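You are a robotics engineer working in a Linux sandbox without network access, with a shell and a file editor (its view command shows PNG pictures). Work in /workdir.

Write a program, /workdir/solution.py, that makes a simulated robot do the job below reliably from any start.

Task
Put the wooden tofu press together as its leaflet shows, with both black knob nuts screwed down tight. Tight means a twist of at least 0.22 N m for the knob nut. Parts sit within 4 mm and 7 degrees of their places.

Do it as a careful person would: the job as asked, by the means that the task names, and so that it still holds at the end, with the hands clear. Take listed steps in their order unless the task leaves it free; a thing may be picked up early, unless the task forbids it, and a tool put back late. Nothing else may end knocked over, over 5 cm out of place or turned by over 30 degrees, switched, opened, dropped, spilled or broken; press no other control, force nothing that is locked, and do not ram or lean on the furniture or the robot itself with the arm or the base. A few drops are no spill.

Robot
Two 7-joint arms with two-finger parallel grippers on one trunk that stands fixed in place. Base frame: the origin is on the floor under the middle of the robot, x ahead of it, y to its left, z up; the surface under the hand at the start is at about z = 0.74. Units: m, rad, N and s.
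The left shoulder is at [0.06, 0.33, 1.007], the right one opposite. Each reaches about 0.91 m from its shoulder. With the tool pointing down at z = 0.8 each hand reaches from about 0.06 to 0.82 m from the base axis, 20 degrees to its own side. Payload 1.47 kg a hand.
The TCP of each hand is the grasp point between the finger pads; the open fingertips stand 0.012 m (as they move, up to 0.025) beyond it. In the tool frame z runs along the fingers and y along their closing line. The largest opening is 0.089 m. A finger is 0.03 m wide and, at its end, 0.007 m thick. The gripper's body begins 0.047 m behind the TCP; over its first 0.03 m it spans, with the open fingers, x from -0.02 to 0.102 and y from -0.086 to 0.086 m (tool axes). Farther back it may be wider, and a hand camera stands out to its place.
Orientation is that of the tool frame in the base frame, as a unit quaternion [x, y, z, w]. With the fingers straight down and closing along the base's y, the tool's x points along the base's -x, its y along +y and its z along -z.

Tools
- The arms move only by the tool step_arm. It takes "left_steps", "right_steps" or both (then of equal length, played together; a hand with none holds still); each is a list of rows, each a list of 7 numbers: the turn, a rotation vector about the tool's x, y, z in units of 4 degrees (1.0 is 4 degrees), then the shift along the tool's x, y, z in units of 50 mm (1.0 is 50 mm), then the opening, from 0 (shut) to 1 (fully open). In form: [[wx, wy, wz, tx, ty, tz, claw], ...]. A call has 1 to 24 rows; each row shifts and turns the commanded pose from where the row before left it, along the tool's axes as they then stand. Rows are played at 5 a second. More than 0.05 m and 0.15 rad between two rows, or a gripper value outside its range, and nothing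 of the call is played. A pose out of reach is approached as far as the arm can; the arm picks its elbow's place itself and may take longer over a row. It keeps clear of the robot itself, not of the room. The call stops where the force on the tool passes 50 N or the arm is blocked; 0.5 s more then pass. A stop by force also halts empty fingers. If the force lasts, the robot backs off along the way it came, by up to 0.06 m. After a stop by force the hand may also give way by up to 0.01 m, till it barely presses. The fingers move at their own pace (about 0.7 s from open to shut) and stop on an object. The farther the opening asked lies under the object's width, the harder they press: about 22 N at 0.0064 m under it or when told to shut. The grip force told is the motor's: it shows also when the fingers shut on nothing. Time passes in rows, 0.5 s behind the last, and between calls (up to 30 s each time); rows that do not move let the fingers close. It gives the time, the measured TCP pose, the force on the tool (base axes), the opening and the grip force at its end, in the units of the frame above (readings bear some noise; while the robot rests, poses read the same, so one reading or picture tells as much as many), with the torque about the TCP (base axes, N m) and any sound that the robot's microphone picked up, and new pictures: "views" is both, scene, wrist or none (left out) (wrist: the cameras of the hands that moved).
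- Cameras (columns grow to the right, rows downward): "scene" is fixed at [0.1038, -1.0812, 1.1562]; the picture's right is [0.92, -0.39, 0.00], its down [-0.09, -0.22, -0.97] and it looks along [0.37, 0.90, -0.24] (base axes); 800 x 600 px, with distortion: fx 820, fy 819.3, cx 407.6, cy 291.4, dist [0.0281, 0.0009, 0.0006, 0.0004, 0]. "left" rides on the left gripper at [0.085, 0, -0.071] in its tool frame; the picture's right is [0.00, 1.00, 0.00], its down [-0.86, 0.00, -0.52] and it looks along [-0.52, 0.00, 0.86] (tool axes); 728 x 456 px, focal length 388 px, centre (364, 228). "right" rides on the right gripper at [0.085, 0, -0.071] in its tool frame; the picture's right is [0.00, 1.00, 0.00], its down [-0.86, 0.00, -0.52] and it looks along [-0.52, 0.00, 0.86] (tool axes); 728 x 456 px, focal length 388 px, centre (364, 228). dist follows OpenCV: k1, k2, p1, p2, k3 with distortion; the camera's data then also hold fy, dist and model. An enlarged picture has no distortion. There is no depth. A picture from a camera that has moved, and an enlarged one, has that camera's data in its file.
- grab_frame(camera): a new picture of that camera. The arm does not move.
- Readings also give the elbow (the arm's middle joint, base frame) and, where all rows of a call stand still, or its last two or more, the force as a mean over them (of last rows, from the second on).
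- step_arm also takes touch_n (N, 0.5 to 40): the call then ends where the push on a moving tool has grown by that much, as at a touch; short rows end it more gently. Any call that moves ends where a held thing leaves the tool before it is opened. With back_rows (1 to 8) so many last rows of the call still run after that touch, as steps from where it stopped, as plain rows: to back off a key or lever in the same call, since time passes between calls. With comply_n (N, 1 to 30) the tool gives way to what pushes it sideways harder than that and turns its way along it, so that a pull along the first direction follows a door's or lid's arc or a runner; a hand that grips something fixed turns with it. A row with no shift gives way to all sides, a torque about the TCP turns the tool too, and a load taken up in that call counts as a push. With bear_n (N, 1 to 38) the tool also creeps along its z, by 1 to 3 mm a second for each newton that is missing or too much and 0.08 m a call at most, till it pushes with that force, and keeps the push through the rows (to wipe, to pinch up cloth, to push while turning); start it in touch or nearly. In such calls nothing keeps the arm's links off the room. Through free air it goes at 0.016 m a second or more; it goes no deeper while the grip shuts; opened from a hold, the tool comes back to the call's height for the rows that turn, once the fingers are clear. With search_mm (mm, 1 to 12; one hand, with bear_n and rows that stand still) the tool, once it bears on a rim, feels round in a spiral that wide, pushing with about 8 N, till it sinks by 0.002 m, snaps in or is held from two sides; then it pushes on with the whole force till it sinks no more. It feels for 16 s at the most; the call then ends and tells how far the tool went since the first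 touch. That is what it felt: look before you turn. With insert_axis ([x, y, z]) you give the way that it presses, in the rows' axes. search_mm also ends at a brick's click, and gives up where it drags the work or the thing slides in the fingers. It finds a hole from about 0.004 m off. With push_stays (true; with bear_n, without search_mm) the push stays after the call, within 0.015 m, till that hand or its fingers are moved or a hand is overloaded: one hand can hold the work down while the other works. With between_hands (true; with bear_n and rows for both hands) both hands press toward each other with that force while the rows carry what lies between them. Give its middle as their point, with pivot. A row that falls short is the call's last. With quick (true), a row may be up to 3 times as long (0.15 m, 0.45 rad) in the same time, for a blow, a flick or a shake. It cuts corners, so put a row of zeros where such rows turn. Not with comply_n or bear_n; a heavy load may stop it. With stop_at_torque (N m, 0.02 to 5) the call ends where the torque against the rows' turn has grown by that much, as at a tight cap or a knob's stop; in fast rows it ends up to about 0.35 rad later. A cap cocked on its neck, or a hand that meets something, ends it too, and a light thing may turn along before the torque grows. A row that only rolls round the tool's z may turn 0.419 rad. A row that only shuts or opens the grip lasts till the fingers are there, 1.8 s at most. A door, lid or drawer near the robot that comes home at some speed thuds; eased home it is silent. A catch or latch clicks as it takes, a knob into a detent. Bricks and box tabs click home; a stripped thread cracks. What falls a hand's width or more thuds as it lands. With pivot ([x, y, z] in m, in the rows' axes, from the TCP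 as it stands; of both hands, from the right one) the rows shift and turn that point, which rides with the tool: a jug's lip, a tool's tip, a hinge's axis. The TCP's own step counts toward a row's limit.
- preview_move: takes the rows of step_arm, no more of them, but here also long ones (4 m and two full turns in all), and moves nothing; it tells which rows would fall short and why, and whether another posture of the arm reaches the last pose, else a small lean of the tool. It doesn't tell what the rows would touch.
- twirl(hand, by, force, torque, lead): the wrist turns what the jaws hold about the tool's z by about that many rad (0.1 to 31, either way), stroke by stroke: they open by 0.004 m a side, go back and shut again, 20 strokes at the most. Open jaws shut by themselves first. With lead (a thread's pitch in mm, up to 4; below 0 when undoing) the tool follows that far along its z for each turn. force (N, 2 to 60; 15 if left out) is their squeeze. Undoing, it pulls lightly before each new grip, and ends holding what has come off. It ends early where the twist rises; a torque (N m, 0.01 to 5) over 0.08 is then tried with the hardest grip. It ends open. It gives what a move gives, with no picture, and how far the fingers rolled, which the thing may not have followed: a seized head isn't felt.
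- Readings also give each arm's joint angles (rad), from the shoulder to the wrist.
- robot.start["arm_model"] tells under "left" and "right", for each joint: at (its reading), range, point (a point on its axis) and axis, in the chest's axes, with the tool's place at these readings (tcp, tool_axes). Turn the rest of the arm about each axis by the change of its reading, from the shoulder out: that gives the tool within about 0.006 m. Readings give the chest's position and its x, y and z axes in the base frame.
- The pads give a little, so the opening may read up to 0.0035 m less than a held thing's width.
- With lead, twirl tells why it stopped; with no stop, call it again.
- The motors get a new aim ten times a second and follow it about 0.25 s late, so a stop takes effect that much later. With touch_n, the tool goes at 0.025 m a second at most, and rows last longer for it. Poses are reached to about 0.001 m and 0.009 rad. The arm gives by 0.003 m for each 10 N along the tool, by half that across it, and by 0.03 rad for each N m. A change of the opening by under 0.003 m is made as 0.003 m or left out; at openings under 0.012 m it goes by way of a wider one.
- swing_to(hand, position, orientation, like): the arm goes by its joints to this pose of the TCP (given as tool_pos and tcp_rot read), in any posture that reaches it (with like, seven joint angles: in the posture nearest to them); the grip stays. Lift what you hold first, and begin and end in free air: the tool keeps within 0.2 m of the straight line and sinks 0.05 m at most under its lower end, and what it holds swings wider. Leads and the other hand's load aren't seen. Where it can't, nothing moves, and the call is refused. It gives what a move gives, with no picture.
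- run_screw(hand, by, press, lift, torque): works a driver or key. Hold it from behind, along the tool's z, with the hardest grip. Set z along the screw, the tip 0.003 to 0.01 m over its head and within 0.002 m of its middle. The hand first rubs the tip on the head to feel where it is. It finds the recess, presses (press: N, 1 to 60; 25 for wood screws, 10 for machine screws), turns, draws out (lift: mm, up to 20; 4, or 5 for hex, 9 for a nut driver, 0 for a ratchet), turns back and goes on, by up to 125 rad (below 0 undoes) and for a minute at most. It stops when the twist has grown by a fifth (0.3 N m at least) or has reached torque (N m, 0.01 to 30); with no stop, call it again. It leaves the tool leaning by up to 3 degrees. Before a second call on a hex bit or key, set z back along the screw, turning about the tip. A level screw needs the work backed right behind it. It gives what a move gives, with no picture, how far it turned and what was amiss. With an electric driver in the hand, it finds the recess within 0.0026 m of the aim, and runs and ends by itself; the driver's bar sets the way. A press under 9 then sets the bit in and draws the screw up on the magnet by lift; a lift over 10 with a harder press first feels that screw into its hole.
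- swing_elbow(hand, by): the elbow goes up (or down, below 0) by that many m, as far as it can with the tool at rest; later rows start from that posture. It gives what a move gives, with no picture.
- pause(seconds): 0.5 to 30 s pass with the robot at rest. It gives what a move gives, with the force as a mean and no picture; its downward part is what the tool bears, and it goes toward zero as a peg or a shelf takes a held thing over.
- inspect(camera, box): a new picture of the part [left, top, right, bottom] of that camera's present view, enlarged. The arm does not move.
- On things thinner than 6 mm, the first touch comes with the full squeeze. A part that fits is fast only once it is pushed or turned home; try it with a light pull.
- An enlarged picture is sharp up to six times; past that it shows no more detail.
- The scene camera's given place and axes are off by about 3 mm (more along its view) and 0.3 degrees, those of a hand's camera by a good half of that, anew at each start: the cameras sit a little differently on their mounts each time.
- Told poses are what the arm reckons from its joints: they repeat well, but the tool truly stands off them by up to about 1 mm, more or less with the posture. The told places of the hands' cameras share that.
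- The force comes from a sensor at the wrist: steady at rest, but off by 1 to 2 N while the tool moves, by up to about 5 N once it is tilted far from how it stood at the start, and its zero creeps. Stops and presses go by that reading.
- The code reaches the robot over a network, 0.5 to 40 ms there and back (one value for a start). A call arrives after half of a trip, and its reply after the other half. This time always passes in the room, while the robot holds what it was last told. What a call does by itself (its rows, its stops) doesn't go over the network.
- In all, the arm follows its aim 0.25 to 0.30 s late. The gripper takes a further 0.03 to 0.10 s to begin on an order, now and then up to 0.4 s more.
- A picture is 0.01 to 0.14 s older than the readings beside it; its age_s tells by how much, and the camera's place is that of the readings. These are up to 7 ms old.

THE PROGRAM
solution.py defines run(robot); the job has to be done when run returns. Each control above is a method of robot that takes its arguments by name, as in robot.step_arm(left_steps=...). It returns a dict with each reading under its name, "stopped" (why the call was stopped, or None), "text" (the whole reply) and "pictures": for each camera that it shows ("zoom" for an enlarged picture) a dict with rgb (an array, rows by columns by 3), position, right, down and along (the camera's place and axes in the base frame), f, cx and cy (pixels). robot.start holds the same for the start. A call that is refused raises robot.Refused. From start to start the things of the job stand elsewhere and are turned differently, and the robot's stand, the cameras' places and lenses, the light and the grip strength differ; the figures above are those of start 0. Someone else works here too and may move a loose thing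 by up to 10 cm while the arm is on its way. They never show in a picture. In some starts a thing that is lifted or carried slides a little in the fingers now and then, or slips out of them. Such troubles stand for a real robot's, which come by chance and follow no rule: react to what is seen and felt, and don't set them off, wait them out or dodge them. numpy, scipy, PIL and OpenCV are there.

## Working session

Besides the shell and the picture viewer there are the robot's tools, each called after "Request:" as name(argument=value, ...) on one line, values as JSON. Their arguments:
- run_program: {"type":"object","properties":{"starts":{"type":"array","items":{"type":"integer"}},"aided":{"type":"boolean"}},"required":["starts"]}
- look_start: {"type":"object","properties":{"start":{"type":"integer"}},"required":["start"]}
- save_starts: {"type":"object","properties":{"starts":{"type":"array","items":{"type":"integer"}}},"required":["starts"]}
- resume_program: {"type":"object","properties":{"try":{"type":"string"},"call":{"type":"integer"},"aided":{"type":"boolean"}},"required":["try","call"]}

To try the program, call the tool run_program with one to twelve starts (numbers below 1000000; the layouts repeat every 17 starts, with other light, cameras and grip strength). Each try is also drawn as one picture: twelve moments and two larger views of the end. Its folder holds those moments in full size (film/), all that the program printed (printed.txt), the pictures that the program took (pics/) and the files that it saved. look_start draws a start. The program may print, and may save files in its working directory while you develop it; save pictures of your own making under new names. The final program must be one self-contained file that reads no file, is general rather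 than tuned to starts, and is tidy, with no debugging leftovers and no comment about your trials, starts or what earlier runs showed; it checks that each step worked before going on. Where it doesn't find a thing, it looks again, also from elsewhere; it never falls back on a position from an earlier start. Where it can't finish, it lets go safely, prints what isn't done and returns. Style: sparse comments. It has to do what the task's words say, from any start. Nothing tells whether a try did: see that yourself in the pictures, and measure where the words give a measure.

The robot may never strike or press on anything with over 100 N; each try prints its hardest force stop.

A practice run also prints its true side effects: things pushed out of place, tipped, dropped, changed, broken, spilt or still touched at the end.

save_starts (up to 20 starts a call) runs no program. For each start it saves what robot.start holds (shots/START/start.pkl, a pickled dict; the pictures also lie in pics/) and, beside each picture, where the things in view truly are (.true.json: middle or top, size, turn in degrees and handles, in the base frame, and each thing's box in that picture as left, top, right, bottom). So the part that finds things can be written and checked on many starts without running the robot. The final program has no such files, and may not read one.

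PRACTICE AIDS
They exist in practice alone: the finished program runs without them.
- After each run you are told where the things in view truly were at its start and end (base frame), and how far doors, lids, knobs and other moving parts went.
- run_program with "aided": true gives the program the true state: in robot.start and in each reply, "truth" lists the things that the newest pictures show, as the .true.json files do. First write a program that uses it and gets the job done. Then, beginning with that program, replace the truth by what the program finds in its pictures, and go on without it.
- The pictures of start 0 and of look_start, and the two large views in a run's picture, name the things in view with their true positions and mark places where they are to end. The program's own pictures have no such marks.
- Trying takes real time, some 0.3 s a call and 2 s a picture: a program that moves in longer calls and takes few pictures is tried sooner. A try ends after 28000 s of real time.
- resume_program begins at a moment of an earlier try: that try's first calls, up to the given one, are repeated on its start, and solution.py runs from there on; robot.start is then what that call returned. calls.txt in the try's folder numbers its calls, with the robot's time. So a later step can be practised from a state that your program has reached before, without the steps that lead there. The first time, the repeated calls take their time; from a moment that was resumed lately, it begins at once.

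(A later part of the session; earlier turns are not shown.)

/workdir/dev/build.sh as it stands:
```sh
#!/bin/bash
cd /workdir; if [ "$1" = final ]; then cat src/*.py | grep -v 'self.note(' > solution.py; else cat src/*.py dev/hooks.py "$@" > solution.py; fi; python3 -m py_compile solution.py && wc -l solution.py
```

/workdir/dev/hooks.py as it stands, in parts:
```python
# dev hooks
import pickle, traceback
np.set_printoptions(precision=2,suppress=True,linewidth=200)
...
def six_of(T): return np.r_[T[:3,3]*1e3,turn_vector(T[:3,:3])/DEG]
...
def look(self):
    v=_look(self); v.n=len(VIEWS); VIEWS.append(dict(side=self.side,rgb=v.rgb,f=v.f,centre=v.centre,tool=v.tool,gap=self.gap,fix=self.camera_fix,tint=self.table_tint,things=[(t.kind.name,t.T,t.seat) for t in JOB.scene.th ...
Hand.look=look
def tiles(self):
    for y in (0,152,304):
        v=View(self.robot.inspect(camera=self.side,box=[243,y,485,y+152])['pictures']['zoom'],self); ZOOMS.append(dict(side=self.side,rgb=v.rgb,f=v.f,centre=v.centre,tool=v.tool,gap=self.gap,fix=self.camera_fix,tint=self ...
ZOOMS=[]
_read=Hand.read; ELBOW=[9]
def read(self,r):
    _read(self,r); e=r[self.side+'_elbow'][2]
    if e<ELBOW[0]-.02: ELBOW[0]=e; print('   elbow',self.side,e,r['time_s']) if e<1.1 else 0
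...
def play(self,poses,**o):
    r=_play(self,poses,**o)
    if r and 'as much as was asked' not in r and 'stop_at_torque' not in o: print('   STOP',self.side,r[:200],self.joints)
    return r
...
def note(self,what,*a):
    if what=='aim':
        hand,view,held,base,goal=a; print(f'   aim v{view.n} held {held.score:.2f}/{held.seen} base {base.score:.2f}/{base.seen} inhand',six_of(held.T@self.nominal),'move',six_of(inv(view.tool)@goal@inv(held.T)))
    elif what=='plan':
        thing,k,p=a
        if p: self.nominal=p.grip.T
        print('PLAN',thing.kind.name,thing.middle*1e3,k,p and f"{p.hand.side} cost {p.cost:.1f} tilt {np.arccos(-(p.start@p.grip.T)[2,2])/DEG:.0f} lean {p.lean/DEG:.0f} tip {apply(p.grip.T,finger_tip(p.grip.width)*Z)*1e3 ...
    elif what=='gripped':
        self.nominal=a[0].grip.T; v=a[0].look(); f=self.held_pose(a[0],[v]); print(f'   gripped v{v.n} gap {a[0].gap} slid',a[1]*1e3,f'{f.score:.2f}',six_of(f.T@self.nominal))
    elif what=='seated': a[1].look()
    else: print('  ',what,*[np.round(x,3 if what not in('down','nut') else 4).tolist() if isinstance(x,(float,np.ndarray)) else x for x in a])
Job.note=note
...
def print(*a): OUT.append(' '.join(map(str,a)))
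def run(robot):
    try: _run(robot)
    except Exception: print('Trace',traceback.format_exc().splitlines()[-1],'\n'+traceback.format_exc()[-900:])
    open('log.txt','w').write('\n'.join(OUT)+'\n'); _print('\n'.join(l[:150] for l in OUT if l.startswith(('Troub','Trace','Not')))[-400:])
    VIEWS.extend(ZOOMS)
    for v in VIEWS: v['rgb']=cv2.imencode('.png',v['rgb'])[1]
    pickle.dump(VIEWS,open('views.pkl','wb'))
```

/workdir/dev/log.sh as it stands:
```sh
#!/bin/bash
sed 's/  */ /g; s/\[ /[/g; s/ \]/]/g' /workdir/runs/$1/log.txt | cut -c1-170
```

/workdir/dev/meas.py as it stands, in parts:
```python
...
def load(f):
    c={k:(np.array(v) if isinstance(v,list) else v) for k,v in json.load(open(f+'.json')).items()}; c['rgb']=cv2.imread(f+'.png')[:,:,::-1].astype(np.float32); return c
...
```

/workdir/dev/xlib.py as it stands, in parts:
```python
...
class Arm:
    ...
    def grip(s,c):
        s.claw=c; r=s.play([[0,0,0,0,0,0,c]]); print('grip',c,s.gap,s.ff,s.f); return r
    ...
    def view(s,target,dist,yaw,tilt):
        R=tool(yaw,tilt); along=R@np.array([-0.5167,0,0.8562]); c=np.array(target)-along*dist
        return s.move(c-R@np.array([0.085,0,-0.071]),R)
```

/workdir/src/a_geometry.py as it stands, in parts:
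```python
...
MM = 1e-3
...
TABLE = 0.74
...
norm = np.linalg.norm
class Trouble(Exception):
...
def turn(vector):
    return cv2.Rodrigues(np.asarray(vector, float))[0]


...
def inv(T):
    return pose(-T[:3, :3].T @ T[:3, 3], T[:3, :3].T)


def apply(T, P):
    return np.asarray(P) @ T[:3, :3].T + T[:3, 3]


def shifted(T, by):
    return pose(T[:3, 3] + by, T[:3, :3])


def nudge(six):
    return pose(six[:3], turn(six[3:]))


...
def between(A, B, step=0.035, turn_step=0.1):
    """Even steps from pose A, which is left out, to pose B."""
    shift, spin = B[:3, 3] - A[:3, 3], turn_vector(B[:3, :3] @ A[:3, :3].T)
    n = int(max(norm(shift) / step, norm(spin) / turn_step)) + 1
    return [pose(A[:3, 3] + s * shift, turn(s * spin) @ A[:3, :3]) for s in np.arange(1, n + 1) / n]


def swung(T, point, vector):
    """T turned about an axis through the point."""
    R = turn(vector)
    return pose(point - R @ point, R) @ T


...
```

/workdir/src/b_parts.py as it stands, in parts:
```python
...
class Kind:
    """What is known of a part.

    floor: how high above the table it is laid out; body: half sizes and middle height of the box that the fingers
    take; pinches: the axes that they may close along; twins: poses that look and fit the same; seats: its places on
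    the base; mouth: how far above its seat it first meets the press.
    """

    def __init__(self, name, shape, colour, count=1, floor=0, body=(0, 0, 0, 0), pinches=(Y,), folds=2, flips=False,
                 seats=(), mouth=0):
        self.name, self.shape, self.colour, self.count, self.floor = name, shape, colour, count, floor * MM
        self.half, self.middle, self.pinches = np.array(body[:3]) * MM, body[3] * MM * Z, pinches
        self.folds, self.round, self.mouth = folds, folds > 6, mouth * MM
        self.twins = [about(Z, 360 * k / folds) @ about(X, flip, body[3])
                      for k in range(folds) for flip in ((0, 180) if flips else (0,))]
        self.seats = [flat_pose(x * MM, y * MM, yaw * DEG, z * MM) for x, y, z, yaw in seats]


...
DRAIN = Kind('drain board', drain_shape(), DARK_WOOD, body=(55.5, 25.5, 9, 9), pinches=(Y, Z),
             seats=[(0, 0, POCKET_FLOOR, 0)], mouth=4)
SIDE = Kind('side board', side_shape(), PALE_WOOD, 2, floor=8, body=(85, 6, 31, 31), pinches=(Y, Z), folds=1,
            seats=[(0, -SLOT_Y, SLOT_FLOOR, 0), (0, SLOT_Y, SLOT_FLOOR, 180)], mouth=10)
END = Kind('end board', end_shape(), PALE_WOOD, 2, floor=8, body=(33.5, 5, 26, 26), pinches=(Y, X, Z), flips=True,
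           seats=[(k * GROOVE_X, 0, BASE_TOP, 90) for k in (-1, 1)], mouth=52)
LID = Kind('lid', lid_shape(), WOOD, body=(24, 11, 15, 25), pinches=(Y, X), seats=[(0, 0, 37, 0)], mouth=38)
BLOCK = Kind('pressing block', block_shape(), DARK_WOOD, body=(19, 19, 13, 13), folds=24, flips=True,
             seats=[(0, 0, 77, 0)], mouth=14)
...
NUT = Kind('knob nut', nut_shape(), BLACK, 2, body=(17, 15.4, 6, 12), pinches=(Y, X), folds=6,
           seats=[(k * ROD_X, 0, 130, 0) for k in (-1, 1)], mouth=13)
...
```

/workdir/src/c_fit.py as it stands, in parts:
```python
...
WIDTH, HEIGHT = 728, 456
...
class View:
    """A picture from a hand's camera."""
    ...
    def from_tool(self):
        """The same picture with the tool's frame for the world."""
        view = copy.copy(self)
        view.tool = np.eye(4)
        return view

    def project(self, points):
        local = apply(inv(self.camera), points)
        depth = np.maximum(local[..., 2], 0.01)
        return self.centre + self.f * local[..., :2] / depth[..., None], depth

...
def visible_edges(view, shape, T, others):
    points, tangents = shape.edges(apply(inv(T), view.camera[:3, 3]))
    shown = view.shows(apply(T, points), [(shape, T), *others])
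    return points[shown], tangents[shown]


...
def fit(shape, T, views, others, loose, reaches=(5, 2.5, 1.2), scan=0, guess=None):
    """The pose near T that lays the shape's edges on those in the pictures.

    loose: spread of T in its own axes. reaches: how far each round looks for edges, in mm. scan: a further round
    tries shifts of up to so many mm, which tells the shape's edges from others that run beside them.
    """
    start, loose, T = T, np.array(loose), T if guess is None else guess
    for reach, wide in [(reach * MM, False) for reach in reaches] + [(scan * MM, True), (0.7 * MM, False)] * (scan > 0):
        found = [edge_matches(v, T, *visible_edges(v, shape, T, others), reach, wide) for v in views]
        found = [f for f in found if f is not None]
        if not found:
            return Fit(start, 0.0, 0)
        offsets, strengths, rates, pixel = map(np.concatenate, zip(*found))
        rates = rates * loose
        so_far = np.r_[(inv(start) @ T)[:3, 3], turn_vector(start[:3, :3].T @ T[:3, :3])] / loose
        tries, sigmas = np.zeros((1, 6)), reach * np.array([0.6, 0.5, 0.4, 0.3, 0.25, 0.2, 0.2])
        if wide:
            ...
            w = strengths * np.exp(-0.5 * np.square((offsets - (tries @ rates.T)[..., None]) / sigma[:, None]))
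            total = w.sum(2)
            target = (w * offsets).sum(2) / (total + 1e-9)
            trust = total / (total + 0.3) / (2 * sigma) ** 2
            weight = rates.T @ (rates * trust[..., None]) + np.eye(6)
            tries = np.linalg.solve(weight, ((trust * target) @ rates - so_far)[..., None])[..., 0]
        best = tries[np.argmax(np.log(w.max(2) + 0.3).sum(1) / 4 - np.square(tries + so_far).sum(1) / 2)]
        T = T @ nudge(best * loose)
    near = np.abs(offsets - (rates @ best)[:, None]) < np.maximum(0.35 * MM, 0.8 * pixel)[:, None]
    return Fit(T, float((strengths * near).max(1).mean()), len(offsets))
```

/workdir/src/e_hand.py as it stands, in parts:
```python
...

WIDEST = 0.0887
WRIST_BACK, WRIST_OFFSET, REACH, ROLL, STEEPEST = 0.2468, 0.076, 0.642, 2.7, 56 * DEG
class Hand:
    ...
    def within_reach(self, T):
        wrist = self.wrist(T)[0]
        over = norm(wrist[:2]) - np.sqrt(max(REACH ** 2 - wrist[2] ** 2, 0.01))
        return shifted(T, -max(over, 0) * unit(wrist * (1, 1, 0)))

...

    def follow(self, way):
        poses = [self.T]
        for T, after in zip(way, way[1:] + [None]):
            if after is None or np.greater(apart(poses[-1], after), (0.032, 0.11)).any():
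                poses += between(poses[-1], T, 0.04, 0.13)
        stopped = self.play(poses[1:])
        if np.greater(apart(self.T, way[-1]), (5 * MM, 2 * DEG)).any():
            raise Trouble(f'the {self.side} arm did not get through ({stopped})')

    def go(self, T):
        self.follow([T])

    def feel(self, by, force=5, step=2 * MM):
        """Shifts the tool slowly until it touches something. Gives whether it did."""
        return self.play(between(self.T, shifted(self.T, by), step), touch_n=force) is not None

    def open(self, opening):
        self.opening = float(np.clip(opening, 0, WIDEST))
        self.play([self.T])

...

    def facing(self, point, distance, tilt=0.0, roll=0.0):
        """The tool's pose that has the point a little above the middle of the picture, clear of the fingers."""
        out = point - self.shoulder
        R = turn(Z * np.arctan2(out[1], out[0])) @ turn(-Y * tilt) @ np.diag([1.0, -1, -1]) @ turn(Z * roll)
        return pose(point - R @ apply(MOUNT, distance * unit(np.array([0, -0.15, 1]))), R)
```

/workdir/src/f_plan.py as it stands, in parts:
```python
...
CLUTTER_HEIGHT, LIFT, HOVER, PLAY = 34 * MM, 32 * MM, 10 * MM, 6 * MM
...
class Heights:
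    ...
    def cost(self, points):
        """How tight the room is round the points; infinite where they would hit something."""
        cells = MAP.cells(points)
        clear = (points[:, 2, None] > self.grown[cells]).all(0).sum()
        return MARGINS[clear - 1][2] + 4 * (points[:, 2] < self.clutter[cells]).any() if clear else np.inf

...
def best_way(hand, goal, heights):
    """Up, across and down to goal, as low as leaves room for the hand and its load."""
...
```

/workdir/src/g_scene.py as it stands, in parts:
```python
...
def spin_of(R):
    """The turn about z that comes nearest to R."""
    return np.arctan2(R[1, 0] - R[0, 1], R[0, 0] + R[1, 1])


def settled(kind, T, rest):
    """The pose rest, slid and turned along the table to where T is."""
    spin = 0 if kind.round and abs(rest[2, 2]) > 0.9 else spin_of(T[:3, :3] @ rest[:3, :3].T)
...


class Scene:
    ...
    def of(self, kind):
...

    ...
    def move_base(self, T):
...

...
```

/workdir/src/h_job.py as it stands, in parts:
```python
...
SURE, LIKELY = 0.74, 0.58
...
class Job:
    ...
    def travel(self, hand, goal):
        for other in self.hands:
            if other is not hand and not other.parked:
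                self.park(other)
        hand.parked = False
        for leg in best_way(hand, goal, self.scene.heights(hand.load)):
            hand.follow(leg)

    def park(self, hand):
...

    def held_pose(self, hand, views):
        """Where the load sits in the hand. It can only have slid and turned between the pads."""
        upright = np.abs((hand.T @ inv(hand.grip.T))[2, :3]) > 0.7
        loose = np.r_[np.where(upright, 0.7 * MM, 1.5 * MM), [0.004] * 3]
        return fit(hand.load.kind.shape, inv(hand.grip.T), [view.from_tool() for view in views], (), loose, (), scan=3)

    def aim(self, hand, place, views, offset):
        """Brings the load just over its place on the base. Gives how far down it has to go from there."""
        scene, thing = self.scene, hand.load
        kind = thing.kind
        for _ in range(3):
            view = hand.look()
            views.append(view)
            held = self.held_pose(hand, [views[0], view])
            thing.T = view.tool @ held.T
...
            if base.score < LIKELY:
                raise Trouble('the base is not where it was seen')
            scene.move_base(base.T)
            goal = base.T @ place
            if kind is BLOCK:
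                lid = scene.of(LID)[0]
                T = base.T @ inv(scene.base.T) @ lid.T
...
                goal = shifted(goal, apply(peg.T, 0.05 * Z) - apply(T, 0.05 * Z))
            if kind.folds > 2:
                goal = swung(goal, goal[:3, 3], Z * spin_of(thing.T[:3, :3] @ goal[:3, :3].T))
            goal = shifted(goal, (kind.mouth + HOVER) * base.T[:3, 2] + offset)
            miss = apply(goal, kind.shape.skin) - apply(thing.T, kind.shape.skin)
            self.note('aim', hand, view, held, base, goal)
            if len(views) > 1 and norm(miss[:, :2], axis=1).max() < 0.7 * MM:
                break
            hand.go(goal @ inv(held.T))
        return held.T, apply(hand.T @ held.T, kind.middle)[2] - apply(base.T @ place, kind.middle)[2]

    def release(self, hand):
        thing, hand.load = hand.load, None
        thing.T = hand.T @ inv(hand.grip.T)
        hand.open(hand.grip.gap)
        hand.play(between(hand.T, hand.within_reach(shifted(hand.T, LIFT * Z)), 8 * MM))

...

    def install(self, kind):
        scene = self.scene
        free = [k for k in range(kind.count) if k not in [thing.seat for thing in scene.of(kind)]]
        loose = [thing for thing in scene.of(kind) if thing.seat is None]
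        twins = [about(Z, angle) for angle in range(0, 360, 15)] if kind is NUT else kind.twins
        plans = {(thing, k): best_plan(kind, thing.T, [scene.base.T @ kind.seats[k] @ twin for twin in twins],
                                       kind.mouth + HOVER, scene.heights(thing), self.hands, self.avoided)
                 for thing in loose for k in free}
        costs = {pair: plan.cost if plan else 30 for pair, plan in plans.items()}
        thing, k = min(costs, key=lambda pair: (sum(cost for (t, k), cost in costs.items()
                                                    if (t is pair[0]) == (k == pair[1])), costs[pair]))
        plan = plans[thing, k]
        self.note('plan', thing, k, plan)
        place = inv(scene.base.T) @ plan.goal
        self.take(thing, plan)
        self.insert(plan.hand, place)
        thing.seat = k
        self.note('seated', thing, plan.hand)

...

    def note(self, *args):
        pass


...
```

```bash
cd /workdir && python3 - <<'E'
p='src/h_job.py'; s=open(p).read()
a=s.index('    def held_pose'); b=s.index('    def install')
s=s[:a]+'''    def held_pose(self, hand, views):
        """Where the load sits in the hand. It can only have slid and turned between the pads."""
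        shape, taken, views = hand.load.kind.shape, inv(hand.grip.T), [view.from_tool() for view in views]
        upright, across = np.abs((hand.T @ taken)[2, :3]) > 0.7, np.abs(taken[1, :3]) > 0.7
        firm = fit(shape, taken, views, (), np.r_[np.where(upright, 0.7 * MM, 1.5 * MM), [0.004] * 3], (), 3)
        loose = np.r_[np.where(across, MM, 8 * MM), np.where(across, 0.15, 0.006)]
        slid = [fit(shape, taken, views, (), loose, reaches, 3) for reaches in ((), (4, 2))]
        if max(found.score for found in slid) < 0.85:
            slid += [fit(shape, taken, views, (), loose, (5, 2.5, 1.2), 3, nudge((x, 0, z, 0, angle, 0)) @ taken)
                     for x, z, angle in itertools.product((-0.006, 0, 0.006), (0, 0.008), (-0.3, -0.15, 0, 0.15, 0.3))]
        slid = max(slid, key=lambda found: found.score)
        self.note('held', views[-1].n, firm, slid, taken)
        if slid.score < LIKELY:
            raise Trouble(f'the {hand.load.kind.name} sits askew in the fingers')
        return slid.T if slid.score > firm.score + 0.04 else firm.T

    def seat_seen(self, view, kind, place):
        """The place on the base as this picture shows it."""
        scene = self.scene
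        base = scene.fit(scene.base, [view], loose=(0.01, 0.01, 0.003, 0.004, 0.004, 0.1), scan=2)
        self.note('base', base.score, base.seen)
        if base.score < LIKELY:
            raise Trouble('the base is not where it was seen')
        scene.move_base(base.T)
        if kind is not BLOCK:
            return base.T @ place
        lid = scene.of(LID)[0]
        T = base.T @ inv(scene.base.T) @ lid.T
        peg = scene.fit(lid, [view], T, loose=(2 * MM, 2 * MM, MM, 0.005, 0.005, 0.02), scan=2)
        return shifted(base.T @ place, apply(peg.T, 0.05 * Z) - apply(T, 0.05 * Z))

    def aim(self, hand, place, offset, attempt):
        """Brings the load just over its place. Gives how it sits in the hand, and that place."""
        scene, thing, kind = self.scene, hand.load, hand.load.kind
        over = shifted(scene.base.T @ place @ hand.grip.T, (kind.mouth + HOVER) * Z)
        heights, skin = scene.heights(thing), hand.skin()
        asides = [hand.within_reach(shifted(over, 9 * MM * (x * over[:3, 0] + y * over[:3, 1]) * (1, 1, 0) + z * Z))
                  for z in (8 * MM, 20 * MM) for x in (-1, 1) for y in (-1, 1)]
        self.travel(hand, sorted(asides, key=lambda T: heights.cost(apply(T, skin)))[attempt % 2])
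        views = []
        while True:
            views.append(hand.look())
            held = self.held_pose(hand, views[:1] + views[1:][-1:])
            thing.T = hand.T @ held
            seat = self.seat_seen(views[-1], kind, place)
            if kind.folds > 2:
                seat = swung(seat, seat[:3, 3], Z * spin_of(thing.T[:3, :3] @ seat[:3, :3].T))
            goal = shifted(seat, (kind.mouth + HOVER) * seat[:3, 2] + offset)
            miss = norm((apply(goal, kind.shape.skin) - apply(thing.T, kind.shape.skin))[:, :2], axis=1).max()
            self.note('miss', miss * 1e3)
            if miss > 0.6 * MM:
                hand.go(goal @ inv(held))
            if len(views) > 1 and (miss < 1.5 * MM or len(views) > 3):
                return held, seat

    def lower(self, hand, held, seat):
        """Lowers the load, gently where it meets the press. Gives None once it is in, else where it landed."""
        kind, free = hand.load.kind, (hand.force, hand.torque)

        def left():
            return apply(hand.T @ held, kind.middle)[2] - apply(seat, kind.middle)[2]

        def sink(to, force, step):
            return left() > to and hand.feel((to - left()) * Z, force, step)

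        def seated():
            return left() < max(2.5 * MM, 0.25 * kind.mouth)

        stopped = sink(kind.mouth + 3 * MM, 4, 2.5 * MM) or sink(kind.mouth - 3.5 * MM, 2.5, 0.6 * MM)
        self.note('mouth', left() * 1e3, stopped)
        if stopped and not seated():
            hand.play([shifted(hand.T, -2 * MM * Z)] * 4)
            force, torque = hand.force - free[0], hand.torque - free[1]
            below = (seat[2, 3] + left() - hand.T[2, 3]) * Z
            lever = np.cross(Z, torque - np.cross(below, force)) / max(force[2], 1)
            landed = apply(inv(hand.T @ held), hand.T[:3, 3] + lever + below)
            allowed = min(0.25 / (norm(lever) + 1e-6), 7) - force[2]
            self.note('landed', left() * 1e3, force, landed * 1e3, allowed)
            if force[2] > 1.5 and allowed < 1 or sink(kind.mouth - 3.5 * MM, max(allowed, 2.5), 0.5 * MM):
                return None if seated() else landed
        if not sink(3 * MM, 6, 3 * MM) or not sink(3 * MM, 10, MM):
            sink(-3.5 * MM, 4, MM)
        self.note('down', left() * 1e3)
        return None if seated() else np.zeros(3)

    def release(self, hand):
        thing, hand.load = hand.load, None
        thing.T = hand.T @ inv(hand.grip.T)
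        hand.open(hand.grip.gap)
        hand.play(between(hand.T, hand.within_reach(shifted(hand.T, LIFT * Z)), 8 * MM))

    def insert(self, hand, place):
        """Lowers the load into its place on the base and lets go."""
        thing, kind, offset = hand.load, hand.load.kind, np.zeros(3)
        for attempt in range(7):
            held, seat = self.aim(hand, place, offset, attempt)
            hover = hand.T
            landed = self.lower(hand, held, seat)
            if landed is None:
                hand.grip = hand.grip._replace(T=inv(held))
                self.release(hand)
                thing.T = settled(kind, thing.T, self.scene.base.T @ place) if kind is NUT else self.scene.base.T @ place
                return
            missed = (apply(hand.T @ held, np.zeros(3)) - seat[:3, 3]) * (1, 1, 0)
            rim = np.sign(landed) * (np.abs(landed) > kind.rim) * (1, 1, 0)
            if rim.any():
                offset = (offset + missed) / 2 - seat[:3, :3] @ rim * 1.1 * MM
            else:
                offset = seat[:3, :3] @ turn(Z * (attempt * 2.4)) @ Y * 1.2 * MM * (attempt > 0)
            self.note('retry', offset * 1e3)
            hand.go(shifted(hand.T, (hover[2, 3] - hand.T[2, 3]) * Z))
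        raise Trouble(f'the {kind.name} does not go in')

'''+s[b:]
open(p,'w').write(s)
p='src/b_parts.py'; s=open(p).read()
s=s.replace("seats=(), mouth=0):","seats=(), mouth=0, rim=(np.inf, np.inf)):").replace("the base; mouth: how far above its seat it first meets the press.","the base; mouth: how far above its seat it first meets the press; rim: a touch farther than this from its middle\n    means that it has landed on the rim there.")
s=s.replace("self.folds, self.round, self.mouth = folds, folds > 6, mouth * MM","self.folds, self.round, self.mouth, self.rim = folds, folds > 6, mouth * MM, np.r_[rim, np.inf] * MM")
s=s.replace("0)], mouth=4)","0)], mouth=4, rim=(28, 14))").replace("180)], mouth=10)","180)], mouth=10, rim=(35, np.inf))").replace("(-1, 1)], mouth=52)","(-1, 1)], mouth=52, rim=(12, np.inf))").replace("seats=[(0, 0, 37, 0)], mouth=38)","seats=[(0, 0, 37, 0)], mouth=38,\n           rim=(30, 15))")
open(p,'w').write(s)
p='src/c_fit.py'; s=open(p).read()
open(p,'w').write(s)
p='dev/hooks.py'; s=open(p).read()
a=s.index("    if what=='aim'"); b=s.index("    elif what=='plan'")
s=s[:a]+'''    if what=='held':
        n,f,g,H=a; D=lambda f:six_of(inv(H)@f.T)[[0,1,2,4]].round(1); print(f'   v{n} firm {f.score:.2f}',D(f),f'slid {g.score:.2f}',D(g),truth_of(self))
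    elif what in('base','miss'): OUT[-1]+=f' {what} '+' '.join(f'{x:.2g}' if x<9 else f'{x:.0f}' for x in a)
'''+s[b:]
s=s.replace("        self.nominal=a[0].grip.T; v=a[0].look(); f=self.held_pose(a[0],[v]); print(f'   gripped v{v.n} gap {a[0].gap} slid',a[1]*1e3,f'{f.score:.2f}',six_of(f.T@self.nominal))","        OUT[-1]+=f' gap {a[0].gap}'")
s=s.replace("def note(self","def truth_of(job): return ''\ndef note(self")
s=s.replace("np.round(x,3 if what not in('down','nut') else 4).tolist()","np.round(x,3 if what in('nut','creep','stroke','closed','open') else 1).tolist()")
open(p,'w').write(s)
E
dev/build.sh
```

```text
1532 solution.py
```

Request:
run_program(starts=[0])

```text
start 0: the program ran to its end; ended at 306 s after 212 calls; force stops 1, the hardest at 50 N; side effects: tp grid is still touched; tp end0 is still touched; picture: runs/016_start0/film.png
truly, at the start (base frame, m): tofu press base middle [0.653, 0.032, 0.811], turned -106.0 degrees; ribbed drain board middle [0.516, 0.245, 0.749], turned 66.0 degrees; grooved side board middle [0.676, 0.3, 0.779], turned -70.0 degrees; end board middle [0.647, 0.237, 0.774], turned -70.0 degrees; grooved side board middle [0.721, 0.316, 0.779], turned -70.0 degrees; end board middle [0.614, 0.331, 0.774], turned -70.0 degrees; pressing lid middle [0.472, -0.18, 0.767], turned -95.0 degrees; round pressing block middle [0.476, -0.294, 0.753], turned 168.0 degrees; stop sleeve middle [0.618, -0.157, 0.79], turned 101.0 degrees; stop sleeve middle [0.629, -0.22, 0.79], turned 101.0 degrees; cross bar middle [0.498, 0.018, 0.749], turned -90.0 degrees; knob nut middle [0.701, -0.196, 0.749], turned 103.0 degrees; knob nut middle [0.541, -0.197, 0.749], turned -5.0 degrees; baked mooncake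 middle [0.527, -0.395, 0.761], turned -100.0 degrees; green peg stand middle [0.623, -0.188, 0.755], turned -79.0 degrees; cooling board middle [0.572, -0.395, 0.745], turned -90.0 degrees
truly, at the end (base frame, m): tofu press base middle [0.653, 0.032, 0.811], turned -106.0 degrees; ribbed drain board middle [0.653, 0.031, 0.768], turned 74.0 degrees; grooved side board middle [0.611, 0.044, 0.786], turned 74.0 degrees; end board middle [0.665, 0.091, 0.817], turned -17.0 degrees; grooved side board middle [0.693, 0.019, 0.785], turned -106.0 degrees; end board middle [0.613, 0.331, 0.774], turned -70.0 degrees; pressing lid middle [0.472, -0.18, 0.767], turned -95.0 degrees; round pressing block middle [0.476, -0.294, 0.753], turned 168.0 degrees; stop sleeve middle [0.618, -0.157, 0.79], turned 101.0 degrees; stop sleeve middle [0.629, -0.22, 0.79], turned 101.0 degrees; cross bar middle [0.498, 0.018, 0.749], turned -90.0 degrees; knob nut middle [0.701, -0.196, 0.749], turned 103.0 degrees; knob nut middle [0.541, -0.197, 0.749], turned -5.0 degrees; green drying rack middle [0.675, 0.3, 0.751], turned -70.0 degrees; tofu press leaflet middle [0.896, -0.05, 0.873], turned -91.0 degrees; green peg stand middle [0.623, -0.188, 0.755], turned -79.0 degrees
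truly, parts that move: red gift box left front ear turns from 90 (shut) to 0 (open) degrees: -0 at the start, -0 to -0 on the way, -0 at the end; red gift box front wall turns from 90 (shut) to 0 (open) degrees: 0 at the start, 0 to 0 on the way, 0 at the end; red gift box left outer wall turns from 90 (shut) to 0 (open) degrees: -0 at the start, -0 to -0 on the way, -0 at the end
Trouble: the left arm did not get through (stopped in row 4 (left hand): the force on the tool passed its limit at 50 N (the readings are from after t
Trace <run_path>.Trouble: the left arm did not get through (stopped in row 4 (left hand): the force on the tool passed its limit at 50 N (the readings
```

```bash
cd /workdir; dev/log.sh $(ls runs | tail -1) | grep -v "^ refresh"
```

```text
PLAN drain board [515.45 245.79 749.] 0 left cost 2.9 tilt 0 lean 0 tip [22. 0. 11.]
 refined v12 drain board 0.98 [0.25 -0.11 -0.03] gap 0.0508
 v13 firm 0.94 [-0. 0. -0.9 0.1] slid 0.94 [-0. 0. -0.9 0.1] base 0.89 222 miss 12
 v14 firm 0.94 [-0. 0. -0.9 0.1] slid 0.94 [-0. 0. -0.9 0.1] base 0.96 193 miss 0.32
 mouth 0.6 False
 down -1.1
PLAN side board [675.61 299.86 779.] 1 left cost 0.7 tilt 10 lean 0 tip [-14. 0. 38.]
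 refined v16 side board 0.96 [0.38 0.26 0.1] gap 0.0121
 v17 firm 0.95 [0.1 0. -0.3 -0.] slid 0.95 [2. 0. 0.7 -1.7] base 0.93 285 miss 12
 v18 firm 0.96 [0.2 -0. -0.4 -0.1] slid 0.96 [1.2 0. 0.1 -1.] base 0.93 227 miss 1.4
 mouth 6.7 False
 down 0.6
PLAN side board [720.96 315.16 779.] 0 left cost 1.3 tilt 10 lean 0 tip [-14. 0. 38.]
 refined v20 side board 0.92 [1.37 -0.01 0.02] gap 0.0121
 elbow left 1.0979 223.5
 v21 firm 0.95 [0.7 0.2 -0.3 -0.] slid 0.96 [-0.8 0. -4. 1.4] base 0.88 150 miss 12
 v22 firm 0.97 [0.7 0.2 -1. -0.1] slid 0.97 [-0.6 0. -4. 1.2] base 0.93 96 miss 1.9
 v23 firm 0.96 [0.7 0.1 -1. -0.1] slid 0.97 [-1.1 0. -4.4 1.7] base 0.92 101 miss 0.88
 mouth 9.6 True
 landed 9.3 [-0.6, 1.2, 4.0] [-81.5, -12.4, -1.1] -0.6
 retry [0.3, 1.0, -0.0]
 v24 firm 0.96 [0.7 0.1 -0.5 -0.] slid 0.98 [-0.3 0. -3.3 0.9] base 0.94 124 miss 13
 v25 firm 0.97 [0.8 0.1 -1. -0.1] slid 0.98 [-1.8 -0.1 -4.8 2.3] base 0.93 96 miss 0.95
 mouth 7.7 True
 landed 7.3 [1.0, 1.8, 1.3] [11.1, 40.2, -0.1] 4.2
 down 3.6
 retry [0.6, -1.0, 0.0]
 v26 firm 0.91 [0.5 0.3 -0. 0.] slid 0.95 [0.8 -0.1 -3.4 -0.6] base 0.82 151 miss 13
 v27 firm 0.93 [0.4 0.1 -0.9 -0.1] slid 0.97 [1.1 -0. -2.8 -0.9] base 0.91 104 miss 1.9
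 v28 firm 0.92 [0.5 0.3 -0.2 -0.] slid 0.96 [1.6 0.1 -2.2 -1.4] base 0.93 101 miss 0.75
 mouth 11.2 True
 landed 11.1 [0.1, 2.7, 1.9] [-122.7, -34.5, 0.5] 0.2
 retry [1.3, 0.3, 0.0]
 v29 firm 0.90 [0.4 0.3 -0.4 -0.] slid 0.97 [0.7 0.2 -3.3 -0.4] base 0.93 128 miss 14
 v30 firm 0.91 [0.5 0.3 -0.2 -0.] slid 0.97 [0.6 0.2 -3.6 -0.3] base 0.93 126 miss 1.1
 mouth 6.4 False
 down 0.8
PLAN end board [647.31 236.73 774.] 1 left cost 4.1 tilt 25 lean 0 tip [0. 0. 13.]
 refined v32 end board 0.94 [0.87 0.61 -0.31] gap 0.01
 v33 firm 0.92 [-0.2 0. 0.1 -0.] slid 0.94 [1.2 0. -0.8 -2.1] base 0.88 408 miss 13
 STOP left stopped in row 4 (left hand): the force on the tool passed its limit at 50 N (the readings are from after the stop); the commanded pose is now the measured one
Trouble: the left arm did not get through (stopped in row 4 (left hand): the force on the tool passed its limit at 50 N (the readings are from after the stop); the comman
Trace <run_path>.Trouble: the left arm did not get through (stopped in row 4 (left hand): the force on the tool passed its limit at 50 N (the readings are from after the 
obot).work()
 ~~~~~~~~~~~~~~~^^
 File "solution.py", line 1450, in work
 self.install(kind)
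 ~~~~~~~~~~~~^^^^^^
 File "solution.py", line 1364, in install
 self.insert(plan.hand, place)
 ~~~~~~~~~~~^^^^^^^^^^^^^^^^^^
 File "solution.py", line 1331, in insert
 held, seat = self.aim(hand, place, offset, attempt)
 ~~~~~~~~^^^^^^^^^^^^^^^^^^^^^^^^^^^^^^
 File "solution.py", line 1287, in aim
 hand.go(goal @ inv(held))
 ~~~~~~~^^^^^^^^^^^^^^^^^^
 File "solution.py", line 796, in go
 self.follow([T])
 ~~~~~~~~~~~^^^^^
 File "solution.py", line 793, in follow
 raise Trouble(f'the {self.side} arm did not get through ({stopped})')
<run_path>.Trouble: the left arm did not get through (stopped in row 4 (left hand): the force on the tool passed its limit at 50 N (the readings are from after the stop);
```

```bash
cd /workdir && python3 - <<'E'
p='src/c_fit.py'; s=open(p).read()
s=s.replace("    for reach, wide in [(reach * MM, False) for reach in reaches] + [(scan * MM, True), (0.7 * MM, False)] * (scan > 0):\n","    rounds = [(reach, False) for reach in reaches] + [(scan, True), (0.7, False), (0.35, False)] * (scan > 0)\n    for reach, wide in rounds:\n        reach *= MM\n")
s=s.replace("np.maximum(0.35 * MM, 0.8 * pixel)","np.maximum(reach / 2, 0.8 * pixel)")
open(p,'w').write(s)
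p='src/e_hand.py'; s=open(p).read()
s=s.replace("    def follow(self, way):","    def follow(self, way, **options):").replace("stopped = self.play(poses[1:])","stopped = self.play(poses[1:], **options)").replace("        self.follow([T])","        self.follow([T], touch_n=GUARD)")
s=s.replace("WIDEST = 0.0887","WIDEST, GUARD = 0.0887, 10")
s=s.replace('''    def facing(''','''    def close_ups(self, view):
        """Enlarged pictures of the strip between the fingers, where the view shows the load."""
        held = view.tool @ inv(self.grip.T)
        rows = view.project(apply(held, visible_edges(view, self.load.kind.shape, held, ())[0]))[0][:, 1]
        tops = np.arange(max(rows.min(initial=HEIGHT) - 30, 0), rows.max(initial=0) + 10, HEIGHT // 3)
        boxes = [[WIDTH // 3, top, 2 * WIDTH // 3, top + HEIGHT // 3] for top in
                 sorted({int(min(top, HEIGHT - HEIGHT // 3)) for top in tops})]
        return [View(self.robot.inspect(camera=self.side, box=box)['pictures']['zoom'], self) for box in boxes]

    def facing(''')
open(p,'w').write(s)
p='src/h_job.py'; s=open(p).read()
s=s.replace('''        for leg in best_way(hand, goal, self.scene.heights(hand.load)):
            hand.follow(leg)
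''','''        up, across, down = best_way(hand, goal, self.scene.heights(hand.load))
        hand.follow(up)
        hand.follow(across)
        hand.follow(down, **({'touch_n': GUARD} if goal[2, 3] < TABLE + 0.25 else {}))
''')
a=s.index('        upright, across = np.abs'); b=s.index('    def seat_seen')
s=s[:a]+'''        across = np.abs(taken[1, :3]) > 0.7
        loose = np.r_[np.where(across, MM, 6 * MM), np.where(across, 0.1, 0.008)]
        fits = [fit(shape, taken, views, (), loose, reaches, 3) for reaches in ((), (4, 2))]
        fits.append(fit(shape, taken, views, (), loose, (), 3, shifted(taken, -4 * MM * hand.T[2, :3])))
        if max(found.score for found in fits) < 0.8:
            fits += [fit(shape, taken, views, (), loose, (5, 2.5, 1.2), 3, nudge((x, 0, z, 0, angle, 0)) @ taken)
                     for x, z, angle in itertools.product((-0.006, 0, 0.006), (0, 0.008), (-0.3, -0.15, 0, 0.15, 0.3))]
        best = max(fits, key=lambda found: found.score)
        self.note('held', hand, fits, best, taken)
        if best.score < LIKELY:
            raise Trouble(f'the {hand.load.kind.name} sits askew in the fingers')
        return best.T

'''+s[b:]
s=s.replace('''        views = []
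        while True:
            views.append(hand.look())
            held = self.held_pose(hand, views[:1] + views[1:][-1:])
            thing.T = hand.T @ held
            seat = self.seat_seen(views[-1], kind, place)
''','''        view = hand.look()
        first = [view, *hand.close_ups(view)]
        for look in range(4):
            view = hand.look() if look else view
            held = self.held_pose(hand, first + [view] * look) if look < 2 else held
            thing.T = hand.T @ held
            seat = self.seat_seen(view, kind, place)
''')
s=s.replace("goal = shifted(seat, (kind.mouth + HOVER) * seat[:3, 2] + offset)","goal = shifted(seat, (kind.mouth + HOVER) * seat[:3, 2] * np.sign(seat[2, 2]) + offset)")
s=s.replace('''            if len(views) > 1 and (miss < 1.5 * MM or len(views) > 3):
                return held, seat
''','''            if look and miss < 1.5 * MM:
                break
        return held, seat
''')
s=s.replace("below = (seat[2, 3] + left() - hand.T[2, 3]) * Z","below = (apply(hand.T @ held, kind.shape.skin)[:, 2].min() - hand.T[2, 3]) * Z")
s=s.replace("missed = (apply(hand.T @ held, np.zeros(3)) - seat[:3, 3]) * (1, 1, 0)","missed = (apply(hand.T @ held, kind.middle) - apply(seat, kind.middle)) * (1, 1, 0)")
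open(p,'w').write(s)
p='dev/hooks.py'; s=open(p).read()
a=s.index("    if what=='held'"); b=s.index("    elif what in('base'")
s=s[:a]+'''    if what=='held':
        h,fs,g,H=a; up=np.sign((h.T@H)[2,2]); print(f'   v{len(VIEWS)-1}',' '.join(f'{f.score:.2f}' for f in fs[:3]),len(fs),(six_of(inv(H)@g.T)[[0,1,2,4]]*(1,1,up,1)).round(1))
'''+s[b:]
s=s.replace("elif what in('base','miss'): OUT[-1]+=f' {what} '+","elif what in('base','miss'): OUT[-1]+=f' {what[0]} '+")
s=s.replace("    elif what=='seated'","    elif what in('mouth','down'): OUT[-1]+=f' {what} {a[0]:.1f}'+'!'*(len(a)>1 and bool(a[1]))\n    elif what=='seated'")
a=s.index("def tiles"); b=s.index("ZOOMS=[]")
s=s[:a]+'''_cu=Hand.close_ups
def close_ups(self,view):
    vs=_cu(self,view)
    for v in vs: ZOOMS.append(dict(side=self.side,rgb=v.rgb,f=v.f,centre=v.centre,tool=v.tool,gap=self.gap,fix=self.camera_fix,tint=self.table_tint,things=[],of=len(VIEWS)-1,load=(self.load.kind.name,self.grip.T)))
    return vs
Hand.close_ups=close_ups
'''+s[b:]
s=s.replace("print('Trace',traceback.format_exc().splitlines()[-1],'\\n'+traceback.format_exc()[-900:])","print('Trace',traceback.format_exc().splitlines()[-1][:100]); sys.exc_info()[0] is Trouble or print(traceback.format_exc()[-500:])").replace("import pickle,","import sys, pickle,")
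open(p,'w').write(s)
E
dev/build.sh
```

```text
1551 solution.py
```

Request:
run_program(starts=[0])

```text
start 0: the program ran to its end; ended at 852 s after 530 calls; force stops 0; side effects: none; picture: runs/017_start0/film.png
truly, at the start (base frame, m): tofu press base middle [0.653, 0.032, 0.811], turned -106.0 degrees; ribbed drain board middle [0.516, 0.245, 0.749], turned 66.0 degrees; grooved side board middle [0.676, 0.3, 0.779], turned -70.0 degrees; end board middle [0.647, 0.237, 0.774], turned -70.0 degrees; grooved side board middle [0.721, 0.316, 0.779], turned -70.0 degrees; end board middle [0.614, 0.331, 0.774], turned -70.0 degrees; pressing lid middle [0.472, -0.18, 0.767], turned -95.0 degrees; round pressing block middle [0.476, -0.294, 0.753], turned 168.0 degrees; stop sleeve middle [0.618, -0.157, 0.79], turned 101.0 degrees; stop sleeve middle [0.629, -0.22, 0.79], turned 101.0 degrees; cross bar middle [0.498, 0.018, 0.749], turned -90.0 degrees; knob nut middle [0.701, -0.196, 0.749], turned 103.0 degrees; knob nut middle [0.541, -0.197, 0.749], turned -5.0 degrees; baked mooncake middle [0.527, -0.395, 0.761], turned -100.0 degrees; green peg stand middle [0.623, -0.188, 0.755], turned -79.0 degrees; cooling board middle [0.572, -0.395, 0.745], turned -90.0 degrees
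truly, at the end (base frame, m): tofu press base middle [0.653, 0.032, 0.811], turned -106.0 degrees; grooved side board middle [0.618, 0.041, 0.785], turned 74.0 degrees; end board middle [0.635, -0.031, 0.79], turned -16.0 degrees; grooved side board middle [0.688, 0.021, 0.785], turned -106.0 degrees; end board middle [0.67, 0.094, 0.79], turned -16.0 degrees; pressing lid middle [0.653, 0.032, 0.804], turned -106.0 degrees; round pressing block middle [0.654, 0.033, 0.831], turned -74.0 degrees; stop sleeve middle [0.681, 0.132, 0.804], turned 84.0 degrees; stop sleeve middle [0.625, -0.069, 0.804], turned 99.0 degrees; cross bar middle [0.653, 0.031, 0.854], turned 74.0 degrees; knob nut middle [0.701, -0.197, 0.749], turned 103.0 degrees; knob nut middle [0.541, -0.197, 0.749], turned -5.0 degrees; silver divider middle [0.567, 0.585, 0.784], turned -90.0 degrees; red gift box left front ear middle [0.452, -0.557, 0.741], turned to -0.0 degrees (shut 90.0, open 0.0); red gift box front wall middle [0.451, -0.67, 0.741], turned to 0.0 degrees (shut 90.0, open 0.0); silver divider middle [0.602, 0.585, 0.784], turned -90.0 degrees
truly, parts that move: red gift box left front ear turns from 90 (shut) to 0 (open) degrees: -0 at the start, -0 to -0 on the way, -0 at the end; red gift box front wall turns from 90 (shut) to 0 (open) degrees: 0 at the start, 0 to 0 on the way, 0 at the end; red gift box left outer wall turns from 90 (shut) to 0 (open) degrees: -0 at the start, -0 to -0 on the way, -0 at the end
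Trouble: the fingers did not close on the knob nut
Trouble: the fingers did not close on the knob nut
Trouble: the fingers did not close on the knob nut
Trouble: the fingers did not close on the knob nut
```

```bash
cd /workdir; dev/log.sh $(ls runs | tail -1) | grep -v "^ refresh" | head -130
```

```text
 refined v12 knob nut 0.89 [0.56 0.87 0.29]
PLAN drain board [515.5 245.89 749.] 0 left cost 2.9 tilt 0 lean 0 tip [22. 0. 11.]
 refined v13 drain board 0.97 [0. 0.09 0.05] gap 0.0512
 v14 0.93 0.97 0.92 3 [0.9 -0.2 -3.3 -3.2] b 0.86 231 m 14
 v15 0.81 0.96 0.96 3 [0.9 -0.2 -3.3 -3.2] b 0.95 190 m 0.68 mouth 0.8 down -1.3
PLAN side board [675.76 300.21 779.] 1 left cost 0.7 tilt 10 lean 0 tip [-14. 0. 38.]
 refined v17 side board 0.96 [-0.14 0.37 0.28] gap 0.0121
 v18 0.96 0.96 0.96 3 [-0.8 0.2 -2.6 0.6] b 0.93 287 m 13
 v19 0.97 0.96 0.97 3 [-1. 0. -2.8 0.7] b 0.91 229 m 0.54 mouth 6.6 down 0.9
PLAN side board [721.07 315.77 779.] 0 left cost 1.3 tilt 10 lean 0 tip [-14. 0. 38.]
 refined v21 side board 0.93 [0.6 0.33 0.22] gap 0.0121
 elbow left 1.094 252.7
 v22 0.96 0.97 0.95 3 [0.4 -0.3 -0.6 -0.1] b 0.83 160 m 14
 v23 0.95 0.98 0.97 3 [0.6 -0.3 -0.4 -0.3] b 0.87 99 m 1.6 b 0.9 104 m 0.37 mouth 6.1 down 0.4
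PLAN end board [647.45 236.82 774.] 0 left cost 4.3 tilt 30 lean 0 tip [6. 0. 18.]
 refined v26 end board 0.96 [0.89 0.31 -0.28] gap 0.01
 v27 0.94 0.92 0.93 3 [1.2 -0.2 -2.7 0.4] b 0.91 376 m 12
 v28 0.91 0.88 0.91 3 [-0.1 -0.1 -4.1 1.9] b 0.85 363 m 1.6 b 0.89 415 m 1.2 mouth 48.1 down 4.8
PLAN end board [613.79 331.29 774.] 1 left cost 4.3 tilt 30 lean 0 tip [-6. 0. 34.]
 refined v31 end board 0.94 [-1.84 0.65 0.13] gap 0.01
 v32 0.95 0.94 0.95 3 [0.3 -0.2 1. -0.9] b 0.9 437 m 13
 v33 0.91 0.91 0.92 3 [0.9 -0.2 0.2 -1.1] b 0.84 337 m 1.1 mouth 48.2 down 0.7
PLAN lid [470.75 -180.69 765.] 0 right cost 1.3 tilt 5 lean 0 tip [0. 0. 16.]
 refined v35 lid 0.9 [0.54 0.43 0.19] gap 0.0479
 v36 0.85 0.85 0.69 3 [0. -0. 1.3 -0.] b 0.89 362 m 14
 v37 0.86 0.85 0.69 3 [0. -0. 1.3 0.] b 0.9 356 m 0.94 mouth 35.1 down 0.9
PLAN pressing block [474. -295.57 753.] 0 right cost 1.8 tilt 5 lean 0 tip [0. 0. 8.]
 refined v39 pressing block 0.9 [0.75 -0.39 0.] gap 0.0372
 v40 0.94 0.94 0.93 3 [0. 0. -1. 0.1] b 0.89 257 m 12
 v41 0.91 0.91 0.92 3 [0. 0. -1. 0.1] b 0.89 237 m 0.49 mouth 9.5 down -1.0
PLAN sleeve [628.4 -220.84 790.5] 0 right cost 2.6 tilt 5 lean 0 tip [0. 0. 57.]
 refined v43 sleeve 0.88 [0.11 -0.01 0.] gap 0.0196
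 v44 0.86 0.87 0.89 3 [0.4 0.6 -0.4 -0.7] b 0.89 310 m 13
 v45 0.89 0.88 0.89 3 [0.3 0.6 -0.4 -0.8] b 0.89 290 m 1.7 b 0.89 292 m 0.36 mouth 117.1 down 0.7
PLAN sleeve [616.57 -157.83 790.5] 1 left cost 3.4 tilt 15 lean 0 tip [6. 0. 24.]
 refined v48 sleeve 0.83 [-0.19 -1.7 0.] gap 0.0201
 v49 0.84 0.83 0.83 3 [0.5 0.1 -1.1 -0.1] b 0.92 268 m 11
 v50 0.82 0.82 0.81 3 [0.8 0. -0.7 -0.3] b 0.95 246 m 0.37 mouth 117.3 down 0.0
PLAN cross bar [497.42 18.01 749.] 0 left cost 2.1 tilt 0 lean 0 tip [-46. 0. 8.]
 refined v52 cross bar 0.97 [1.01 -0.17 0.02] gap 0.0299
 v53 0.95 0.95 0.94 3 [-0.9 -0.1 -2.8 1.8] b 0.9 119 m 12
 v54 0.95 0.95 0.94 3 [-0.9 -0.1 -2.8 1.8] b 0.91 118 m 0.34 mouth 35.1 down 0.4
PLAN knob nut [700.76 -196.09 752.] 0 right cost 2.9 tilt 5 lean 0 tip [0. 0. 8.]
 refined v56 knob nut 0.84 [-2.35 0.66 0.27]
Trouble: the fingers did not close on the knob nut
PLAN knob nut [701.88 -198.27 752.] 0 right cost 2.9 tilt 5 lean 0 tip [0. 0. 8.]
 refined v61 knob nut 0.85 [-0. 0.59 0.13]
Trouble: the fingers did not close on the knob nut
PLAN knob nut [701.46 -198.67 752.] 0 right cost 2.9 tilt 5 lean 0 tip [0. 0. 8.]
 refined v66 knob nut 0.83 [-0.18 0.58 -0.29]
Trouble: the fingers did not close on the knob nut
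PLAN knob nut [701.16 -199.2 752.] 0 right cost 2.9 tilt 5 lean 0 tip [0. 0. 8.]
 refined v71 knob nut 0.84 [-0.21 0.51 0.09]
 elbow right 1.0701 800.7
Trouble: the fingers did not close on the knob nut
```

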